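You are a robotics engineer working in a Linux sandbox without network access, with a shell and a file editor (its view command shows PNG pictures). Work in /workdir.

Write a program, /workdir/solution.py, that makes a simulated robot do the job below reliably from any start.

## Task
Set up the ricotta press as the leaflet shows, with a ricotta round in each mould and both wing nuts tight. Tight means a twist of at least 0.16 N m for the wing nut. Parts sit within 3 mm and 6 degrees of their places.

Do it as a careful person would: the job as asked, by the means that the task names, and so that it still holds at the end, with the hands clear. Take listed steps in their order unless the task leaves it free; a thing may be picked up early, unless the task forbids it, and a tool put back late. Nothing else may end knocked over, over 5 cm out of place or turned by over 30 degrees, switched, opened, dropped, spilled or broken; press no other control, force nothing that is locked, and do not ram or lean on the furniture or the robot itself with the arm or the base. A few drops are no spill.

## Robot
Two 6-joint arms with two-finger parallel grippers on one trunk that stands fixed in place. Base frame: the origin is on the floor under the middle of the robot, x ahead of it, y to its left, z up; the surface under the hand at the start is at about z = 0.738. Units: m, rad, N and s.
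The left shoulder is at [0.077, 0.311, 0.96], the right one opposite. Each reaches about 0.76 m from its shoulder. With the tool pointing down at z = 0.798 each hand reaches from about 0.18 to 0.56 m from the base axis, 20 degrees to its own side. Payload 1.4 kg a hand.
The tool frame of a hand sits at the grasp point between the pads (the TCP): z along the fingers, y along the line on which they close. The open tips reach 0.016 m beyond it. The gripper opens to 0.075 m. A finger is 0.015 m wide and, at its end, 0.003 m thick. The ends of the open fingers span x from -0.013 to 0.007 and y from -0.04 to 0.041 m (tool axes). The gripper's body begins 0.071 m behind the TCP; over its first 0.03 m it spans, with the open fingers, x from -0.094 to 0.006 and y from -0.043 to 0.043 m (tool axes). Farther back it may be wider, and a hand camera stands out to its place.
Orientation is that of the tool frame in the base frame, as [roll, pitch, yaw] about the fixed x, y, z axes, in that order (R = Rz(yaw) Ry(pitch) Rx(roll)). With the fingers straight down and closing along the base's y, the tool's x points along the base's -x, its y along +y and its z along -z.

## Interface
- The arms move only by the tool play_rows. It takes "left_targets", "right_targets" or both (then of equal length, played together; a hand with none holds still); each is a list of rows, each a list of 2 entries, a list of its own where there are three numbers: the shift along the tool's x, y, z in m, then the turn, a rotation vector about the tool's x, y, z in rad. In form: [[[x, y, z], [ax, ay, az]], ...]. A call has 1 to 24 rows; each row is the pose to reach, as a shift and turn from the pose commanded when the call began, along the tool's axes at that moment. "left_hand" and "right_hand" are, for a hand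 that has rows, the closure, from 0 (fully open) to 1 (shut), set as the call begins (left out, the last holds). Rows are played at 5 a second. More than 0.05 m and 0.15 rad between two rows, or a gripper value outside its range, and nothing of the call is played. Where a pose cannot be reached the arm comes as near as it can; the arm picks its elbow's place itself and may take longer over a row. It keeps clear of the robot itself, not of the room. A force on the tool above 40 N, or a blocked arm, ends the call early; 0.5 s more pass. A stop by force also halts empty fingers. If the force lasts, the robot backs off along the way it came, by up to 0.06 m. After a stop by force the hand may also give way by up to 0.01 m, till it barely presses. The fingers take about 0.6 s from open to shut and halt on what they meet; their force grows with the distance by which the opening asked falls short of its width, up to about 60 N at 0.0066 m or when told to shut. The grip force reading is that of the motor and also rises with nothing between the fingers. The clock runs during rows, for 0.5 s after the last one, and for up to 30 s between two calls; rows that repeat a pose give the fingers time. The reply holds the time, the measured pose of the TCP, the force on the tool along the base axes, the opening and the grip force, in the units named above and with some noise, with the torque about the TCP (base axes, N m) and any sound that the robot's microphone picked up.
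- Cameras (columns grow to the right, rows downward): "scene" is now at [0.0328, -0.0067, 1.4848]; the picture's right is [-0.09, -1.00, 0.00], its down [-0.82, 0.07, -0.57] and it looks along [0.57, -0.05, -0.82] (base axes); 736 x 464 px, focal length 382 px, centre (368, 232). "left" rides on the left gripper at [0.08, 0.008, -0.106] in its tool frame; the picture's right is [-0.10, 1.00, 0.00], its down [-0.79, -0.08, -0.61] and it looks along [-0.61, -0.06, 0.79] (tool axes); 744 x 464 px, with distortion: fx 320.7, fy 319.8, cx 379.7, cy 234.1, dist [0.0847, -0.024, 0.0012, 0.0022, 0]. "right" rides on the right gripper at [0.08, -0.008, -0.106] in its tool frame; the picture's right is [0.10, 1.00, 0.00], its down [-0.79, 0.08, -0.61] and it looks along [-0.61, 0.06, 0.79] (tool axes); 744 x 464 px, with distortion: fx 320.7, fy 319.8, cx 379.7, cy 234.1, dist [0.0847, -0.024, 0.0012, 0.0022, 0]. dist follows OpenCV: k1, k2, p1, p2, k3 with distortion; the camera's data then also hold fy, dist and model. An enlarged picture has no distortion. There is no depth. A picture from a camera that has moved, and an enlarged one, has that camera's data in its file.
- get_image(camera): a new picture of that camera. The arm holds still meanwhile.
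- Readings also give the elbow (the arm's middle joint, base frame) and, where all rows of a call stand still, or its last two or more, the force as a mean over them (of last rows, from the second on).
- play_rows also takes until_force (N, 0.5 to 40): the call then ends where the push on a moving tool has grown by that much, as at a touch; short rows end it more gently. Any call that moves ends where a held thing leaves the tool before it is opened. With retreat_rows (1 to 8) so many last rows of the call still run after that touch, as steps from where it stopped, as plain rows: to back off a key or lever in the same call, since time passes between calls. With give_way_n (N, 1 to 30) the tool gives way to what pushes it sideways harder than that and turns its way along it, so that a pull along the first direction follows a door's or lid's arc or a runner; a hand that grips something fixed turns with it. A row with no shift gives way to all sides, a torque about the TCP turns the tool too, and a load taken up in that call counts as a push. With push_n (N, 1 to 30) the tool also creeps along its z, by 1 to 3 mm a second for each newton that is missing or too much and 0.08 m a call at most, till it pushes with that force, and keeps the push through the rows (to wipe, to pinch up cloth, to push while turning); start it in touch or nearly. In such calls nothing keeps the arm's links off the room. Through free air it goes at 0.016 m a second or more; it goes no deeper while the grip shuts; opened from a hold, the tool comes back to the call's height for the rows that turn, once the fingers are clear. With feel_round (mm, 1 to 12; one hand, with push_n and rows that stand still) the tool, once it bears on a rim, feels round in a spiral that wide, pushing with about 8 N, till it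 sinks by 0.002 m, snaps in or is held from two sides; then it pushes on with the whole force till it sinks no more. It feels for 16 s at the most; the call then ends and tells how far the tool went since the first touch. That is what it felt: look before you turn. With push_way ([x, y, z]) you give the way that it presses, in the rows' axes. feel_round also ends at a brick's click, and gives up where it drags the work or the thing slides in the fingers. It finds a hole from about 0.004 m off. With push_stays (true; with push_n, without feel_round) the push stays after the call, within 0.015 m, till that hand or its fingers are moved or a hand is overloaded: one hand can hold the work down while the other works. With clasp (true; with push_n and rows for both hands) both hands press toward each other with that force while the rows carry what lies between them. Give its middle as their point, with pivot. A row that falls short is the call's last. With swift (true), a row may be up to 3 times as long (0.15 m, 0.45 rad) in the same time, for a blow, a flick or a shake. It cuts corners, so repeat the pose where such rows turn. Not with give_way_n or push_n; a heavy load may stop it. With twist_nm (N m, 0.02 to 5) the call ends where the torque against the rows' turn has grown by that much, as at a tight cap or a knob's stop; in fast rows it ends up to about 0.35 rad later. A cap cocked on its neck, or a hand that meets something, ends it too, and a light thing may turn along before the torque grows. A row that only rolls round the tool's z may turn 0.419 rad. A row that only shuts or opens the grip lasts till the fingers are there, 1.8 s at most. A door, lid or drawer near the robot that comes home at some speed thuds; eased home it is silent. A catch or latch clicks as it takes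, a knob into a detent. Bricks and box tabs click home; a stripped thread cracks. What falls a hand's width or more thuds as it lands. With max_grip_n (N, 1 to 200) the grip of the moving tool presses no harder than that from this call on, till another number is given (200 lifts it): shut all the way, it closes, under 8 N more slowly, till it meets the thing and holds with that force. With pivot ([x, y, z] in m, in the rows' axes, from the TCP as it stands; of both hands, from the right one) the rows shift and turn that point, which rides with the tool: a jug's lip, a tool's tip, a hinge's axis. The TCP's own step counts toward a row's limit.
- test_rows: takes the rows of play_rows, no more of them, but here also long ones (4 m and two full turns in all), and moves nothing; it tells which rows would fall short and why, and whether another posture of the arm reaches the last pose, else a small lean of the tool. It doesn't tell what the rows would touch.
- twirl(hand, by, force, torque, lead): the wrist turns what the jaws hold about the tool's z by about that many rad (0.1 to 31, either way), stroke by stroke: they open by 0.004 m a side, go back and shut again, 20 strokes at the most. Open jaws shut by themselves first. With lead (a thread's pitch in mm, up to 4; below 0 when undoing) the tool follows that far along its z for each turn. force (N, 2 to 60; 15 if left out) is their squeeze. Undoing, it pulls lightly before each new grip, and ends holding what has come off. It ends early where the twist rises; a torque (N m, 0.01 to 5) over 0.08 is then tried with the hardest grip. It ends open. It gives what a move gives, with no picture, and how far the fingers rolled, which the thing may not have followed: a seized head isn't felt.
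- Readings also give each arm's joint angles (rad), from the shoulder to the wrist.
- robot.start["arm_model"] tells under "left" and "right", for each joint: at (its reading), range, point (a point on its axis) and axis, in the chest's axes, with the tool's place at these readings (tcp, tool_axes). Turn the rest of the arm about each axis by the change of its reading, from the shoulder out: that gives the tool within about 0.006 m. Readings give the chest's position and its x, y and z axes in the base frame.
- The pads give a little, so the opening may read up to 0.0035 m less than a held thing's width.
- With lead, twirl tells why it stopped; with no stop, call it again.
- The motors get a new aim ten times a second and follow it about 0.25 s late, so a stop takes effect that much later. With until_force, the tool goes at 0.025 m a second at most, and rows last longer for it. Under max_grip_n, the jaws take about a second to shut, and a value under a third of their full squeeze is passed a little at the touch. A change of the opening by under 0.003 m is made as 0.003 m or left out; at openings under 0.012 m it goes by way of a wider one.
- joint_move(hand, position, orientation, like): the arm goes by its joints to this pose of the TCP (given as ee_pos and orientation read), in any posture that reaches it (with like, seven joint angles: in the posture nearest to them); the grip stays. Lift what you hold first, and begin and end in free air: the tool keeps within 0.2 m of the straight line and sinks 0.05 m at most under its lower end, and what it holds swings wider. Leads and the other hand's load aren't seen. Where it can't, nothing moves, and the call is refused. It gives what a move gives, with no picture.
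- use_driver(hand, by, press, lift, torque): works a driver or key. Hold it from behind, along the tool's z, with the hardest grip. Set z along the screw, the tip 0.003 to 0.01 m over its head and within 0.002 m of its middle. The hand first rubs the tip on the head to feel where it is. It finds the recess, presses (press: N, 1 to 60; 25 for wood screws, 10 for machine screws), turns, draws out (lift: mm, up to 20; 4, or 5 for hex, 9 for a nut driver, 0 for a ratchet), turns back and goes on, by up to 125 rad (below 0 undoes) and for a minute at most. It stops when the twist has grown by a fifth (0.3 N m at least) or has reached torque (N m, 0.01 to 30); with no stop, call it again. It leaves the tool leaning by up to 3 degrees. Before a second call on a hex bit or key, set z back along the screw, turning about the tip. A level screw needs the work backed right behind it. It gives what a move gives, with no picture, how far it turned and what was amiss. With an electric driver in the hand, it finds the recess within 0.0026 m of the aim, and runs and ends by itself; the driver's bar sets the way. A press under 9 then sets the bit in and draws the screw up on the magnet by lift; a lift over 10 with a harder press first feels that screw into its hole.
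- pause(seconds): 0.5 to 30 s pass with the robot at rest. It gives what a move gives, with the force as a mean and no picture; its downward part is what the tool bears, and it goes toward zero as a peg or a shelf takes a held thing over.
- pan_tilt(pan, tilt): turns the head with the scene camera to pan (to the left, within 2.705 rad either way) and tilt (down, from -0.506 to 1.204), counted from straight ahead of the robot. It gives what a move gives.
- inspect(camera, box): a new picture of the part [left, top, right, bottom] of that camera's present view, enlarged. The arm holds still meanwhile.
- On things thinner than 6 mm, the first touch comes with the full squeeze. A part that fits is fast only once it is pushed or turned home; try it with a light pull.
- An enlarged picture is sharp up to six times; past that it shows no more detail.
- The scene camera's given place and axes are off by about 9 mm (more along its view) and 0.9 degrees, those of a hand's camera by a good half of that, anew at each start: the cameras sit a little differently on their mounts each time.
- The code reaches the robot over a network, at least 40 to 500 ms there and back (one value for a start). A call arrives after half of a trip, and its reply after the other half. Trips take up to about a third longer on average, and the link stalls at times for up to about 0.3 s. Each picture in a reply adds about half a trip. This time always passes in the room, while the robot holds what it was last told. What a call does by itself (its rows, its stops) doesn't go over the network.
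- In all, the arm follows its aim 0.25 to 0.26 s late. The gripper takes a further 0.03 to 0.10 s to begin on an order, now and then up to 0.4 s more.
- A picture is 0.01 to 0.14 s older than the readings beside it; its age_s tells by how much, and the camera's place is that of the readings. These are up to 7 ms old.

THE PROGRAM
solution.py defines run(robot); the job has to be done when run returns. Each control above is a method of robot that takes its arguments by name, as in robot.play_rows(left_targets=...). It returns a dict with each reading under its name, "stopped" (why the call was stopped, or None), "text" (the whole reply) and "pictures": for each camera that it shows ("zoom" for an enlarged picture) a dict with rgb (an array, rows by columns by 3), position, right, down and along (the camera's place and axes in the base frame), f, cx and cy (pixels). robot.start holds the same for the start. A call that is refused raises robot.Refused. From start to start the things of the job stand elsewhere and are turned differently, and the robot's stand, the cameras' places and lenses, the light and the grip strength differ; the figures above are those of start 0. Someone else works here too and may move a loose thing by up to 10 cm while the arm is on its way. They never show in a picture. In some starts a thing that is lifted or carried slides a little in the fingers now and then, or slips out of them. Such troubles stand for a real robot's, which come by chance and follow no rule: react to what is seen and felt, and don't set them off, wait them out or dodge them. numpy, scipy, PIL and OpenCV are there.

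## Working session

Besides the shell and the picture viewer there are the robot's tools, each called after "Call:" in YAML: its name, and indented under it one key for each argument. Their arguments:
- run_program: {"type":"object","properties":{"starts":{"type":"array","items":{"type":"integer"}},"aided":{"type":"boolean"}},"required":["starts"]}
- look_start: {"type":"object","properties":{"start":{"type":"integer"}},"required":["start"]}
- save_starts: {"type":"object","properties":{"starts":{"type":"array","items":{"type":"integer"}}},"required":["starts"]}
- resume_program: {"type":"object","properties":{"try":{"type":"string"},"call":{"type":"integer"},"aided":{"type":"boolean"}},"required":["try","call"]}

Start 0 reads:
time_s: 0.0
left_ee_pos: [0.2629, 0.4595, 0.9978]
left_orientation: [3.128, -0.003, -3.138]
left_force: [0.3, -0.1, -0.7]
left_moment: [0.02, -0.01, 0.0]
left_opening: 0.0751
left_finger_force: 0.0
left_joint angles: [-0.567, 0.08, 0.0, 1.672, 1.384, 1.583, -0.564]
left_elbow: [0.0948, 0.322, 1.223]
right_ee_pos: [0.3509, -0.1778, 0.9648]
right_orientation: [3.133, 0.0, -3.136]
right_force: [0.1, 0.2, 0.6]
right_moment: [-0.01, 0.03, 0.0]
right_opening: 0.0751
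right_finger_force: 0.1
right_joint angles: [0.346, 0.323, 0.0, 1.51, 1.306, 1.562, 0.34]
right_elbow: [0.157, -0.2652, 1.2099]
chest position: [0.0001, -0.0, 0.96]
chest axes: [[1.0, 0.0, 0.0], [0.0, 1.0, 0.0], [0.0, 0.0, 1.0]]
head pan, tilt: [-0.086, 0.963]
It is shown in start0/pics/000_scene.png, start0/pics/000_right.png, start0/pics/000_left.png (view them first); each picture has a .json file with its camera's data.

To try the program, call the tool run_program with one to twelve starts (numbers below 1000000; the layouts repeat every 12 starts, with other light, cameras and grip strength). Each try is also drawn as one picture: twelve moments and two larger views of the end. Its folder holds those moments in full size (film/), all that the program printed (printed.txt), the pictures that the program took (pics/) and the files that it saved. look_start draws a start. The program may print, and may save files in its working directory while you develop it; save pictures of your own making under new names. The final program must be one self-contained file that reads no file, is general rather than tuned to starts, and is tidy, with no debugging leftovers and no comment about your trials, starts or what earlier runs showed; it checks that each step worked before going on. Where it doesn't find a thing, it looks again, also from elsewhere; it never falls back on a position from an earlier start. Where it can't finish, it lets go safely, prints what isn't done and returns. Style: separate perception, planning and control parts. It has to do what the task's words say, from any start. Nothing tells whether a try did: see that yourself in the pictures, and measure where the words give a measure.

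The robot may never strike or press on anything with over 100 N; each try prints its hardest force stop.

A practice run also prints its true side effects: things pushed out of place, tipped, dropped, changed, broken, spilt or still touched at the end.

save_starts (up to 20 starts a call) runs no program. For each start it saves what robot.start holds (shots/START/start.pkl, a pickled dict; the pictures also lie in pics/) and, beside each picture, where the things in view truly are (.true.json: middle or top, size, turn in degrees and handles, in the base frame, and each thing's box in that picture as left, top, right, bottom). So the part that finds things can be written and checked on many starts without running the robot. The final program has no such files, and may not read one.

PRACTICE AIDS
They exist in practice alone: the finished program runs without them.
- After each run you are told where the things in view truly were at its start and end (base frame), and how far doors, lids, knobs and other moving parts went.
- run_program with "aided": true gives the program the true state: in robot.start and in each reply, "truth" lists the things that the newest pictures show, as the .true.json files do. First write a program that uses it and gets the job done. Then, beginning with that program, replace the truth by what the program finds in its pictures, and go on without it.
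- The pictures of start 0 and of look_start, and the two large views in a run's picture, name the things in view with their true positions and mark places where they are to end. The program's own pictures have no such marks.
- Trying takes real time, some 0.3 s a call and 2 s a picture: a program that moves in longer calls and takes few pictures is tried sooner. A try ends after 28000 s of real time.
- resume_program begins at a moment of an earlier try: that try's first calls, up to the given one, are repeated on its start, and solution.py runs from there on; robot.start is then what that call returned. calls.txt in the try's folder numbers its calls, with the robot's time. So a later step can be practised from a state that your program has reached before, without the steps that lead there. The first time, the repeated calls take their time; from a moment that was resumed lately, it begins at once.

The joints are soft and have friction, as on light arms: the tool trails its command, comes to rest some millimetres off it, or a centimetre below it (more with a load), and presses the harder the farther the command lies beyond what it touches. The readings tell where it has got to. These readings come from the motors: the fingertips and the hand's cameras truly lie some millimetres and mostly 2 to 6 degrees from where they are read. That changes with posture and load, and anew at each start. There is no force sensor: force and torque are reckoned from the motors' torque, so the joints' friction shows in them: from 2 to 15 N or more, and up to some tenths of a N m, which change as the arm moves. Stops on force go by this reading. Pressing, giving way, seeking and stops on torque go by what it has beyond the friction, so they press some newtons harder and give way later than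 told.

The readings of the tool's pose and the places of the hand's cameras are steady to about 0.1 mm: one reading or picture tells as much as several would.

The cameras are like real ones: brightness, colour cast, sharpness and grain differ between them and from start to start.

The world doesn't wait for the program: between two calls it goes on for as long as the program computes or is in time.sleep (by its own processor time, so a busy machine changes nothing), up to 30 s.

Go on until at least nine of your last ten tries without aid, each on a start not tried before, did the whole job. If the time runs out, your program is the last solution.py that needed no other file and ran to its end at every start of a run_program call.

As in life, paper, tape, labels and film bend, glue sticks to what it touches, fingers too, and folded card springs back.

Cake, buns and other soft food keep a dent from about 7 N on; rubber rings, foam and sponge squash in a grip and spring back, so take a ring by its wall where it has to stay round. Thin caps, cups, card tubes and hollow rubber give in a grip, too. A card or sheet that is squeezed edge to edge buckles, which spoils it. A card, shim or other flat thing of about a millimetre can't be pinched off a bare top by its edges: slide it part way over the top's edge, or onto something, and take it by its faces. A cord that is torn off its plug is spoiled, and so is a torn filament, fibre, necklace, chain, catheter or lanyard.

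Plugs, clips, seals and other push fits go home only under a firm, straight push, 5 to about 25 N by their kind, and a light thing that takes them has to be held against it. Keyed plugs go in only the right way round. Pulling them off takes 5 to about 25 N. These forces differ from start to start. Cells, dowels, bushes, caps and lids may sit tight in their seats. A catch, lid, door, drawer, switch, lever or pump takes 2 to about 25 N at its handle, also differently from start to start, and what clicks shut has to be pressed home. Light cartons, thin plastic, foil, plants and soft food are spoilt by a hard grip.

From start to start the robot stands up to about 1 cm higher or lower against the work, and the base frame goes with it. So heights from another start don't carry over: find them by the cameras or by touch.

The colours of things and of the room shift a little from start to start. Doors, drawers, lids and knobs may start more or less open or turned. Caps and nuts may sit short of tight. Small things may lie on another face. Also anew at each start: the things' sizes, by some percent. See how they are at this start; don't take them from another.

```bash
cd /workdir; ls -laR . | head -50; for f in start0/pics/*.json; do echo $f; cat $f; echo; done; nproc; free -g; python3 -V; pip list 2>/dev/null
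```

```text
.:
total 16
drwxr-xr-x  4 agent agent 4096 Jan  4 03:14 .
drwxr-xr-x 22 root  root  4096 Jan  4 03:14 ..
drwxr-xr-x  2 agent agent 4096 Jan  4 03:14 pics
drwxr-xr-x  3 agent agent 4096 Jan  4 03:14 start0

./pics:
total 8
drwxr-xr-x 2 agent agent 4096 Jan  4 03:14 .
drwxr-xr-x 4 agent agent 4096 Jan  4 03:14 ..

./start0:
total 12
drwxr-xr-x 3 agent agent 4096 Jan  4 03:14 .
drwxr-xr-x 4 agent agent 4096 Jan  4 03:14 ..
drwxr-xr-x 2 agent agent 4096 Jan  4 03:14 pics

./start0/pics:
total 1272
drwxr-xr-x 2 agent agent   4096 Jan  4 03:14 .
drwxr-xr-x 3 agent agent   4096 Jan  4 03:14 ..
-rw-r--r-- 1 agent agent    275 Jan  1  1970 000_left.json
-rw-r--r-- 1 agent agent 401098 Jan  1  1970 000_left.png
-rw-r--r-- 1 agent agent    275 Jan  1  1970 000_right.json
-rw-r--r-- 1 agent agent 435881 Jan  1  1970 000_right.png
-rw-r--r-- 1 agent agent    199 Jan  1  1970 000_scene.json
-rw-r--r-- 1 agent agent 440672 Jan  1  1970 000_scene.png
start0/pics/000_left.json
{"position": [0.182, 0.4655, 1.1037], "right": [0.0943, 0.9954, 0.0148], "down": [0.7879, -0.0837, 0.6102], "along": [0.6087, -0.0459, -0.7922], "f": 320.7, "cx": 379.7, "cy": 234.1, "fy": 319.8, "dist": [0.0847, -0.024, 0.0012, 0.0022, 0], "model": "radial", "age_s": 0.051}
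start0/pics/000_right.json
{"position": [0.2704, -0.1879, 1.0724], "right": [-0.1034, 0.9945, 0.0109], "down": [0.7854, 0.0749, 0.6145], "along": [0.6104, 0.072, -0.7888], "f": 320.7, "cx": 379.7, "cy": 234.1, "fy": 319.8, "dist": [0.0847, -0.024, 0.0012, 0.0022, 0], "model": "radial", "age_s": 0.026}
start0/pics/000_scene.json
{"position": [0.0328, -0.0067, 1.4848], "right": [-0.0851, -0.9964, 0.0], "down": [-0.8186, 0.0699, -0.5701], "along": [0.568, -0.0485, -0.8216], "f": 382.1, "cx": 368.0, "cy": 232.0, "age_s": 0.046}
2
               total        used        free      shared  buff/cache   available
Mem:               3           0           3           0           0           3
Swap:              0           0           0
Python 3.13.15
```

View /workdir/start0/pics/000_scene.png

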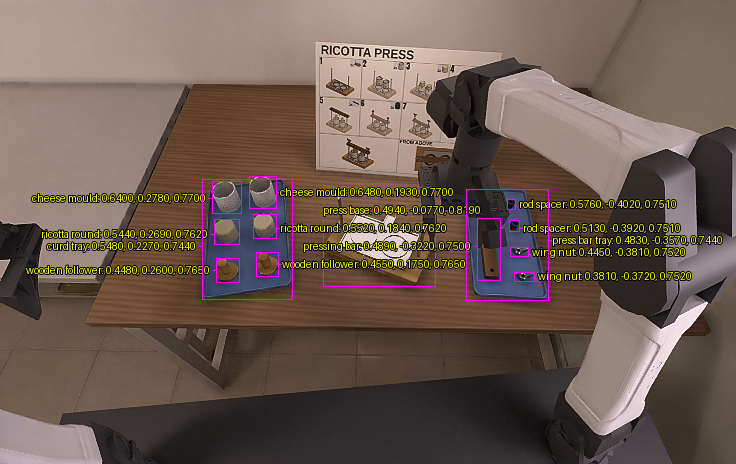

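View /workdir/start0/pics/000_right.png

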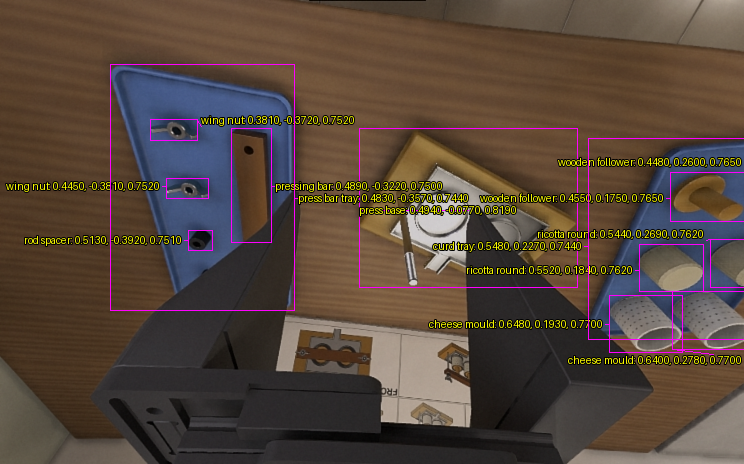

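View /workdir/start0/pics/000_left.png

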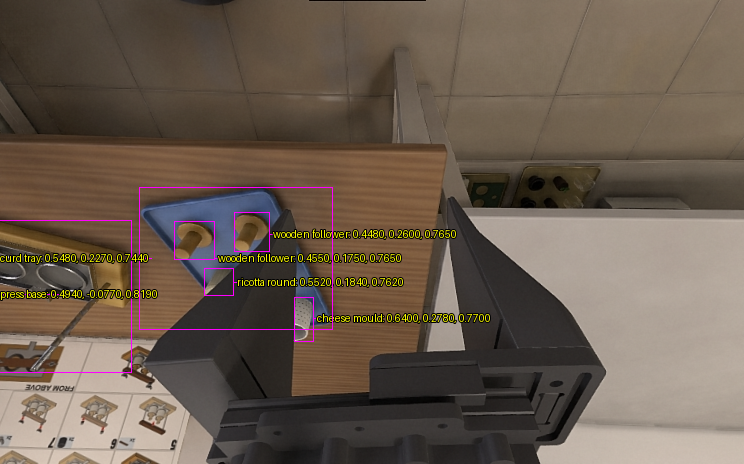

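Call:
save_starts:
  starts: [0,1,2,3,4,5,6,7,8,9,10,11]

```text
shots/0: start.pkl, pics/000_scene.true.json, pics/000_right.true.json, pics/000_left.true.json
shots/1: start.pkl, pics/000_scene.true.json, pics/000_right.true.json, pics/000_left.true.json
shots/2: start.pkl, pics/000_scene.true.json, pics/000_right.true.json, pics/000_left.true.json
shots/3: start.pkl, pics/000_scene.true.json, pics/000_right.true.json, pics/000_left.true.json
shots/4: start.pkl, pics/000_scene.true.json, pics/000_right.true.json, pics/000_left.true.json
shots/5: start.pkl, pics/000_scene.true.json, pics/000_right.true.json, pics/000_left.true.json
shots/6: start.pkl, pics/000_scene.true.json, pics/000_right.true.json, pics/000_left.true.json
shots/7: start.pkl, pics/000_scene.true.json, pics/000_right.true.json, pics/000_left.true.json
shots/8: start.pkl, pics/000_scene.true.json, pics/000_right.true.json, pics/000_left.true.json
shots/9: start.pkl, pics/000_scene.true.json, pics/000_right.true.json, pics/000_left.true.json
shots/10: start.pkl, pics/000_scene.true.json, pics/000_right.true.json, pics/000_left.true.json
shots/11: start.pkl, pics/000_scene.true.json, pics/000_right.true.json, pics/000_left.true.json
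```

```bash
cd /workdir; cat > solution.py <<'EOF'
import numpy as np
def run(robot):
    s=robot.start
    for k,v in s.items():
        if k!='pictures': print(k, ':', v)
    r=robot.joint_move(hand='right', position=[0.25,-0.45,1.0], orientation=[3.1416,0,3.1416])
    print(r['text'])
    print(r.keys())
    r=robot.get_image(camera='scene')
    print(r['text'])
    r=robot.inspect(camera='scene', box=[310,35,510,185])
    print(r['text'], {k:v for k,v in r['pictures']['zoom'].items() if k!='rgb'}, r['pictures']['zoom']['rgb'].shape)
    r=robot.inspect(camera='scene', box=[315,55,415,120])
    r=robot.inspect(camera='scene', box=[400,55,500,120])
    r=robot.inspect(camera='scene', box=[315,110,415,175])
    r=robot.inspect(camera='scene', box=[400,110,500,175])
    r=robot.inspect(camera='scene', box=[310,180,450,295])
    r=robot.inspect(camera='scene', box=[190,170,310,305])
    r=robot.inspect(camera='scene', box=[450,180,570,305])
EOF
```

```text
(no output)
```

Call:
run_program:
  starts: [0]
  aided: true

```text
start 0: the program ran to its end; ended at 7 s after 10 calls; force stops 0; side effects: none; picture: runs/002_start0/film.png
truly, at the start (base frame, m): press base middle [0.494, -0.077, 0.819], turned 61.0 degrees; cheese mould middle [0.64, 0.278, 0.77], turned -85.0 degrees; ricotta round middle [0.544, 0.269, 0.762], turned -85.0 degrees; wooden follower middle [0.448, 0.26, 0.765], turned -85.0 degrees; rod spacer middle [0.513, -0.392, 0.751], turned -99.0 degrees; cheese mould middle [0.648, 0.193, 0.77], turned -85.0 degrees; ricotta round middle [0.552, 0.184, 0.762], turned -85.0 degrees; wooden follower middle [0.455, 0.175, 0.765], turned -85.0 degrees; rod spacer middle [0.576, -0.402, 0.751], turned -99.0 degrees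; pressing bar middle [0.489, -0.322, 0.75], turned -9.0 degrees; wing nut middle [0.445, -0.381, 0.752], turned -99.0 degrees; wing nut middle [0.381, -0.372, 0.752], turned -99.0 degrees; press bar tray middle [0.483, -0.357, 0.744], turned -99.0 degrees; curd tray middle [0.548, 0.227, 0.744], turned -85.0 degrees
truly, at the end (base frame, m): press base middle [0.494, -0.077, 0.819], turned 61.0 degrees; cheese mould middle [0.64, 0.278, 0.77], turned -85.0 degrees; ricotta round middle [0.544, 0.269, 0.762], turned -85.0 degrees; wooden follower middle [0.448, 0.26, 0.765], turned -85.0 degrees; rod spacer middle [0.513, -0.392, 0.751], turned -99.0 degrees; cheese mould middle [0.648, 0.193, 0.77], turned -85.0 degrees; ricotta round middle [0.552, 0.184, 0.762], turned -85.0 degrees; wooden follower middle [0.455, 0.175, 0.765], turned -85.0 degrees; rod spacer middle [0.576, -0.402, 0.751], turned -99.0 degrees; pressing bar middle [0.489, -0.322, 0.75], turned -9.0 degrees; wing nut middle [0.445, -0.381, 0.752], turned -99.0 degrees; wing nut middle [0.381, -0.372, 0.752], turned -99.0 degrees; press bar tray middle [0.483, -0.357, 0.744], turned -99.0 degrees; curd tray middle [0.548, 0.227, 0.744], turned -85.0 degrees
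, [-0.5368, 0.8437, 0.0], [-0.5368, 0.8437, 0.0], [0.8437, 0.5367, 0.0049], [0.0027, -0.0133, 0.9999]], 'slides': [False, False, False, False, False, False, False], 'tcp': [0.2629, 0.4595, 0.0378], 'tool_axes': [[-1.0, -0.0029, 0.0026], [-0.0029, 0.9999, 0.0133], [-0.0027, 0.0133, -0.9999]]}, 'right': {'at': [0.34645, 0.32201, 0.0, 1.51023, 1.30586, 1.5619, 0.34086], 'range': [[-2.58309, 3.01942], [-1.53589, 2.05949], [0.0, 0.0], [0.03491, 3.05433], [-1.53589, 1.53589], [0.03491, 3.10669], [-2.05949, 2.05949]], 'point': [[0.06, -0.3, -0.0409], [0.0788, -0.2932, 0.0], [0.0788, -0.2932, 0.0], [0.1574, -0.2648, 0.2504], [0.3946, -0.1792, 0.2451], [0.432, -0.1657, 0.1712], [0.3949, -0.1788, 0.1358]], 'axis': [[0.0, 0.0, 1.0], [-0.3395, 0.9406, 0.0], [0.0, 0.0, 0.0], [-0.3395, 0.9406, 0.0], [-0.3395, 0.9406, 0.0], [-0.9406, -0.3395, -0.0036], [0.0004, 0.0096, -1.0]], 'slides': [False, False, False, False, False, False, False], 'tcp': [0.3509, -0.1778, 0.0048], 'tool_axes': [[-1.0, -0.0055, -0.0004], [-0.0055, 0.9999, 0.0096], [0.0004, 0.0096, -1.0]]}}
time_s: 1.5
left_ee_pos: [0.263, 0.4593, 0.9978]
left_orientation: [3.128, -0.003, -3.14]
left_force: [-0.6, 0.1, -0.5]
left_moment: [0.02, 0.0, -0.03]
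left_opening: 0.0751
left_finger_force: 0.0
left_joint angles: [-0.565, 0.08, 0.0, 1.672, 1.384, 1.583, -0.564]
left_elbow: [0.0948, 0.322, 1.223]
right_ee_pos: [0.2526, -0.4524, 0.9983]
right_orientation: [-3.135, 0.005, -3.142]
right_force: [1.9, -0.7, 0.5]
right_moment: [-0.01, -0.02, -0.04]
right_opening: 0.0751
right_finger_force: 0.0
right_joint angles: [-0.569, 0.03, 0.0, 1.723, 1.382, 1.574, -0.571]
right_elbow: [0.0829, -0.3149, 1.224]
chest position: [0.0001, -0.0, 0.96]
chest axes: [[1.0, -0.0001, 0.0], [0.0001, 1.0, 0.0], [0.0, 0.0, 1.0]]
head pan, tilt: [-0.086, 0.963]
dict_keys(['stopped', 'text', 'time_s', 'left_ee_pos', 'left_orientation', 'left_force', 'left_moment', 'left_opening', 'left_finger_force', 'left_joint angles', 'left_elbow', 'right_ee_pos', 'right_orientation', 'right_force', 'right_moment', 'right_opening', 'right_finger_force', 'right_joint angles', 'right_elbow', 'chest position', 'chest axes', 'head pan, tilt', 'truth', 'pictures'])
taken
3.09 times; it has an f, cx and cy of its own {'position': array([ 0.0328, -0.0067,  1.4848]), 'right': array([-0.0851, -0.9964,  0.    ]), 'down': array([-0.8186,  0.0699, -0.5701]), 'along': array([ 0.568 , -0.0485, -0.8216]), 'f': 1181.9, 'cx': 238.1, 'cy': 609.4, 'age_s': 0.056} (464, 736, 3)
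```

```bash
cd /workdir; ls -R runs/002_start0; cat runs/002_start0/printed.txt | head -60; cat runs/002_start0/calls.txt; cat shots/0/pics/000_scene.true.json
```

```text
runs/002_start0:
calls.txt
film
film.png
pics
printed.txt
solution.py

runs/002_start0/film:
00_0s.png
01_0s.png
02_0s.png
03_2s.png
04_2s.png
05_2s.png
06_2s.png
07_2s.png
08_2s.png
09_7s.png
10_7s.png
11_7s.png

runs/002_start0/pics:
000_left.json
000_left.png
000_right.json
000_right.png
000_scene.json
000_scene.png
002_scene.json
002_scene.png
003_zoom.json
003_zoom.png
004_zoom.json
004_zoom.png
005_zoom.json
005_zoom.png
006_zoom.json
006_zoom.png
007_zoom.json
007_zoom.png
008_zoom.json
008_zoom.png
009_zoom.json
009_zoom.png
010_zoom.json
010_zoom.png
stopped : None
text : time_s: 0.0
left_ee_pos: [0.2629, 0.4595, 0.9978]
left_orientation: [3.128, -0.003, -3.138]
left_force: [0.3, -0.1, -0.7]
left_moment: [0.02, -0.01, 0.0]
left_opening: 0.0751
left_finger_force: 0.0
left_joint angles: [-0.567, 0.08, 0.0, 1.672, 1.384, 1.583, -0.564]
left_elbow: [0.0948, 0.322, 1.223]
right_ee_pos: [0.3509, -0.1778, 0.9648]
right_orientation: [3.133, 0.0, -3.136]
right_force: [0.1, 0.2, 0.6]
right_moment: [-0.01, 0.03, 0.0]
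right_opening: 0.0751
right_finger_force: 0.1
right_joint angles: [0.346, 0.323, 0.0, 1.51, 1.306, 1.562, 0.34]
right_elbow: [0.157, -0.2652, 1.2099]
chest position: [0.0001, -0.0, 0.96]
chest axes: [[1.0, 0.0, 0.0], [0.0, 1.0, 0.0], [0.0, 0.0, 1.0]]
head pan, tilt: [-0.086, 0.963]
time_s : 0.0
left_ee_pos : [0.2629, 0.4595, 0.9978]
left_orientation : [3.128, -0.003, -3.138]
left_force : [0.3, -0.1, -0.7]
left_moment : [0.02, -0.01, 0.0]
left_opening : 0.0751
left_finger_force : 0.0
left_joint angles : [-0.567, 0.08, 0.0, 1.672, 1.384, 1.583, -0.564]
left_elbow : [0.0948, 0.322, 1.223]
right_ee_pos : [0.3509, -0.1778, 0.9648]
right_orientation : [3.133, 0.0, -3.136]
right_force : [0.1, 0.2, 0.6]
right_moment : [-0.01, 0.03, 0.0]
right_opening : 0.0751
right_finger_force : 0.1
right_joint angles : [0.346, 0.323, 0.0, 1.51, 1.306, 1.562, 0.34]
right_elbow : [0.157, -0.2652, 1.2099]
chest position : [0.0001, -0.0, 0.96]
chest axes : [[1.0, 0.0, 0.0], [0.0, 1.0, 0.0], [0.0, 0.0, 1.0]]
head pan, tilt : [-0.086, 0.963]
truth : [{'name': 'press base', 'centre': [0.494, -0.077, 0.819], 'size': [0.222, 0.139, 0.161], 'yaw': 61.0, 'tilt': 0, 'foot_top_z': [0.738, 0.899]}, {'name': 'cheese mould', 'centre': [0.64, 0.278, 0.77], 'size': [0.054, 0.054, 0.055], 'yaw': -85.0, 'tilt': 0, 'foot_top_z': [0.742, 0.797]}, {'name': 'ricotta round', 'centre': [0.544, 0.269, 0.762], 'size': [0.045, 0.045, 0.041], 'yaw': -85.0, 'tilt': 0, 'foot_top_z': [0.742, 0.783]}, {'name': 'wooden follower', 'centre': [0.448, 0.26, 0.765], 'size': [0.047, 0.047, 0.046], 'yaw': -85.0, 'tilt': 0, 'foot_top_z': [0.742, 0.788]}, {'name': 'rod spacer', 'centre': [0.513, -0.392, 0.751], 'size': [0.018, 0.018, 0.018], 'yaw': -99.0, 'tilt': 0, 'foot_top_z': [0.742, 0.761]}, {'name': 'cheese mould', 'centre': [0.648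, 0.193, 0.77], 'size': [0.054, 0.054, 0.055], 'yaw': -85.0, 'tilt': 0, 'foot_top_z': [0.742, 0.797]}, {'name': 'ricotta round', 'centre': [0.552, 0.184, 0.762], 'size': [0.045, 0.045, 0.041], 'yaw': -85.0, 'tilt': 0, 'foot_top_z': [0.742, 0.783]}, {'name': 'wooden follower', 'centre': [0.455, 0.175, 0.765], 'size': [0.047, 0.047, 0.046], 'yaw': -85.0, 'tilt': 0, 'foot_top_z': [0.742, 0.788]}, {'name': 'rod spacer', 'centre': [0.576, -0.402, 0.751], 'size': [0.018, 0.018, 0.018], 'yaw': -99.0, 'tilt': 0, 'foot_top_z': [0.742, 0.761]}, {'name': 'pressing bar', 'centre': [0.489, -0.322, 0.75], 'size': [0.214, 0.03, 0.015], 'yaw': -9.0, 'tilt': 0, 'foot_top_z': [0.742, 0.757]}, {'name': 'wing nut', 'centre': [0.445, -0.381, 0.752], 'size': [0.041, 0.017, 0.02], 'yaw': -99.0, 'tilt': 0, 'foot_top_z': [0.742, 0.762]}, {'name': 'wing nut', 'centre': [0.381, -0.372, 0.752], 'size': [0.041, 0.017, 0.02], 'yaw': -99.0, 'tilt': 0, 'foot_top_z': [0.742, 0.762]}, {'name': 'press bar tray', 'centre': [0.483, -0.357, 0.744], 'size': [0.152, 0.296, 0.013], 'yaw': -99.0, 'tilt': 0, 'foot_top_z': [0.738, 0.751]}, {'name': 'curd tray', 'centre': [0.548, 0.227, 0.744], 'size': [0.186, 0.305, 0.012], 'yaw': -85.0, 'tilt': 0, 'foot_top_z': [0.738, 0.75]}]
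arm_model : {'left': {'at': [-0.56653, 0.07959, 0.0, 1.67272, 1.38422, 1.58354, -0.56374], 'range': [[-2.58309, 3.01942], [-1.53589, 2.05949], [0.0, 0.0], [0.03491, 3.05433], [-1.53589, 1.53589], [0.03491, 3.10669], [-2.05949, 2.05949]], 'point': [[0.06, 0.3, -0.0409], [0.0769, 0.3107, 0.0], [0.0769, 0.3107, 0.0], [0.0946, 0.322, 0.2632], [0.3071, 0.4571, 0.2779], [0.3407, 0.4786, 0.2041], [0.3073, 0.4578, 0.1686]], 'axis': [[0.0, 0.0, -1.0], [-0.5368, 0.8437, 0.0], [0.0, 0.0, 0.0], [-0.5368, 0.8437, 0.0], [-0.5368, 0.8437, 0.0], [0.8437, 0.5367, 0.0049], [0.0027, -0.0133, 0.9999]], 'slides': [False, False, False, False, False, False, False], 'tcp': [0.2629, 0.4595, 0.0378], 'tool_axes': [[-1.0, -0.0029, 0.0026], [-0.0029, 0.9999, 0.0133], [-0.0027, 0.0133, -0.9999]]}, 'right': {'at': [0.34645, 0.32201, 0.0, 1.51023, 1.30586, 1.5619, 0.34086], 'range': [[-2.58309, 3.01942], [-1.53589, 2.05949], [0.0, 0.0], [0.03491, 3.05433], [-1.53589, 1.53589], [0.03491, 3.10669], [-2.05949, 2.05949]], 'point': [[0.06, -0.3, -0.0409], [0.0788, -0.2932, 0.0], [0.0788, -0.2932, 0.0], [0.1574, -0.2648, 0.2504], [0.3946, -0.1792, 0.2451], [0.432, -0.1657, 0.1712], [0.3949, -0.1788, 0.1358]], 'axis': [[0.0, 0.0, 1.0], [-0.3395, 0.9406, 0.0], [0.0, 0.0, 0.0], [-0.3395, 0.9406, 0.0], [-0.3395, 0.9406, 0.0], [-0.9406, -0.3395, -0.0036], [0.0004, 0.0096, -1.0]], 'slides': [False, False, False, False, False, False, False], 'tcp': [0.3509, -0.1778, 0.0048], 'tool_axes': [[-1.0, -0.0055, -0.0004], [-0.0055, 0.9999, 0.0096], [0.0004, 0.0096, -1.0]]}}
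time_s: 1.5
left_ee_pos: [0.263, 0.4593, 0.9978]
left_orientation: [3.128, -0.003, -3.14]
left_force: [-0.6, 0.1, -0.5]
left_moment: [0.02, 0.0, -0.03]
left_opening: 0.0751
left_finger_force: 0.0
left_joint angles: [-0.565, 0.08, 0.0, 1.672, 1.384, 1.583, -0.564]
left_elbow: [0.0948, 0.322, 1.223]
right_ee_pos: [0.2526, -0.4524, 0.9983]
right_orientation: [-3.135, 0.005, -3.142]
right_force: [1.9, -0.7, 0.5]
right_moment: [-0.01, -0.02, -0.04]
right_opening: 0.0751
right_finger_force: 0.0
right_joint angles: [-0.569, 0.03, 0.0, 1.723, 1.382, 1.574, -0.571]
right_elbow: [0.0829, -0.3149, 1.224]
1 1.5 s joint_move
2 1.9 s get_image
3 2.4 s inspect
4 3.0 s inspect
5 3.5 s inspect
6 4.1 s inspect
7 4.6 s inspect
8 5.2 s inspect
9 5.7 s inspect
10 6.3 s inspect
{"time_s": 0.0, "things": [{"name": "press base", "centre": [0.494, -0.077, 0.819], "size": [0.222, 0.139, 0.161], "yaw": 61.0, "tilt": 0, "foot_top_z": [0.738, 0.899], "box": [323, 187, 435, 286]}, {"name": "cheese mould", "centre": [0.64, 0.278, 0.77], "size": [0.054, 0.054, 0.055], "yaw": -85.0, "tilt": 0, "foot_top_z": [0.742, 0.797], "box": [212, 181, 241, 213]}, {"name": "ricotta round", "centre": [0.544, 0.269, 0.762], "size": [0.045, 0.045, 0.041], "yaw": -85.0, "tilt": 0, "foot_top_z": [0.742, 0.783], "box": [214, 219, 239, 244]}, {"name": "wooden follower", "centre": [0.448, 0.26, 0.765], "size": [0.047, 0.047, 0.046], "yaw": -85.0, "tilt": 0, "foot_top_z": [0.742, 0.788], "box": [216, 258, 239, 282]}, {"name": "rod spacer", "centre": [0.513, -0.392, 0.751], "size": [0.018, 0.018, 0.018], "yaw": -99.0, "tilt": 0, "foot_top_z": [0.742, 0.761], "box": [509, 220, 519, 231]}, {"name": "cheese mould", "centre": [0.648, 0.193, 0.77], "size": [0.054, 0.054, 0.055], "yaw": -85.0, "tilt": 0, "foot_top_z": [0.742, 0.797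], "box": [249, 176, 276, 208]}, {"name": "ricotta round", "centre": [0.552, 0.184, 0.762], "size": [0.045, 0.045, 0.041], "yaw": -85.0, "tilt": 0, "foot_top_z": [0.742, 0.783], "box": [253, 214, 276, 238]}, {"name": "wooden follower", "centre": [0.455, 0.175, 0.765], "size": [0.047, 0.047, 0.046], "yaw": -85.0, "tilt": 0, "foot_top_z": [0.742, 0.788], "box": [256, 252, 278, 276]}, {"name": "rod spacer", "centre": [0.576, -0.402, 0.751], "size": [0.018, 0.018, 0.018], "yaw": -99.0, "tilt": 0, "foot_top_z": [0.742, 0.761], "box": [507, 199, 515, 209]}, {"name": "pressing bar", "centre": [0.489, -0.322, 0.75], "size": [0.214, 0.03, 0.015], "yaw": -9.0, "tilt": 0, "foot_top_z": [0.742, 0.757], "box": [477, 218, 500, 280]}, {"name": "wing nut", "centre": [0.445, -0.381, 0.752], "size": [0.041, 0.017, 0.02], "yaw": -99.0, "tilt": 0, "foot_top_z": [0.742, 0.762], "box": [510, 247, 528, 256]}, {"name": "wing nut", "centre": [0.381, -0.372, 0.752], "size": [0.041, 0.017, 0.02], "yaw": -99.0, "tilt": 0, "foot_top_z": [0.742, 0.762], "box": [514, 272, 534, 281]}, {"name": "press bar tray", "centre": [0.483, -0.357, 0.744], "size": [0.152, 0.296, 0.013], "yaw": -99.0, "tilt": 0, "foot_top_z": [0.738, 0.751], "box": [466, 189, 548, 300]}, {"name": "curd tray", "centre": [0.548, 0.227, 0.744], "size": [0.186, 0.305, 0.012], "yaw": -85.0, "tilt": 0, "foot_top_z": [0.738, 0.75], "box": [202, 179, 292, 299]}]}
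```

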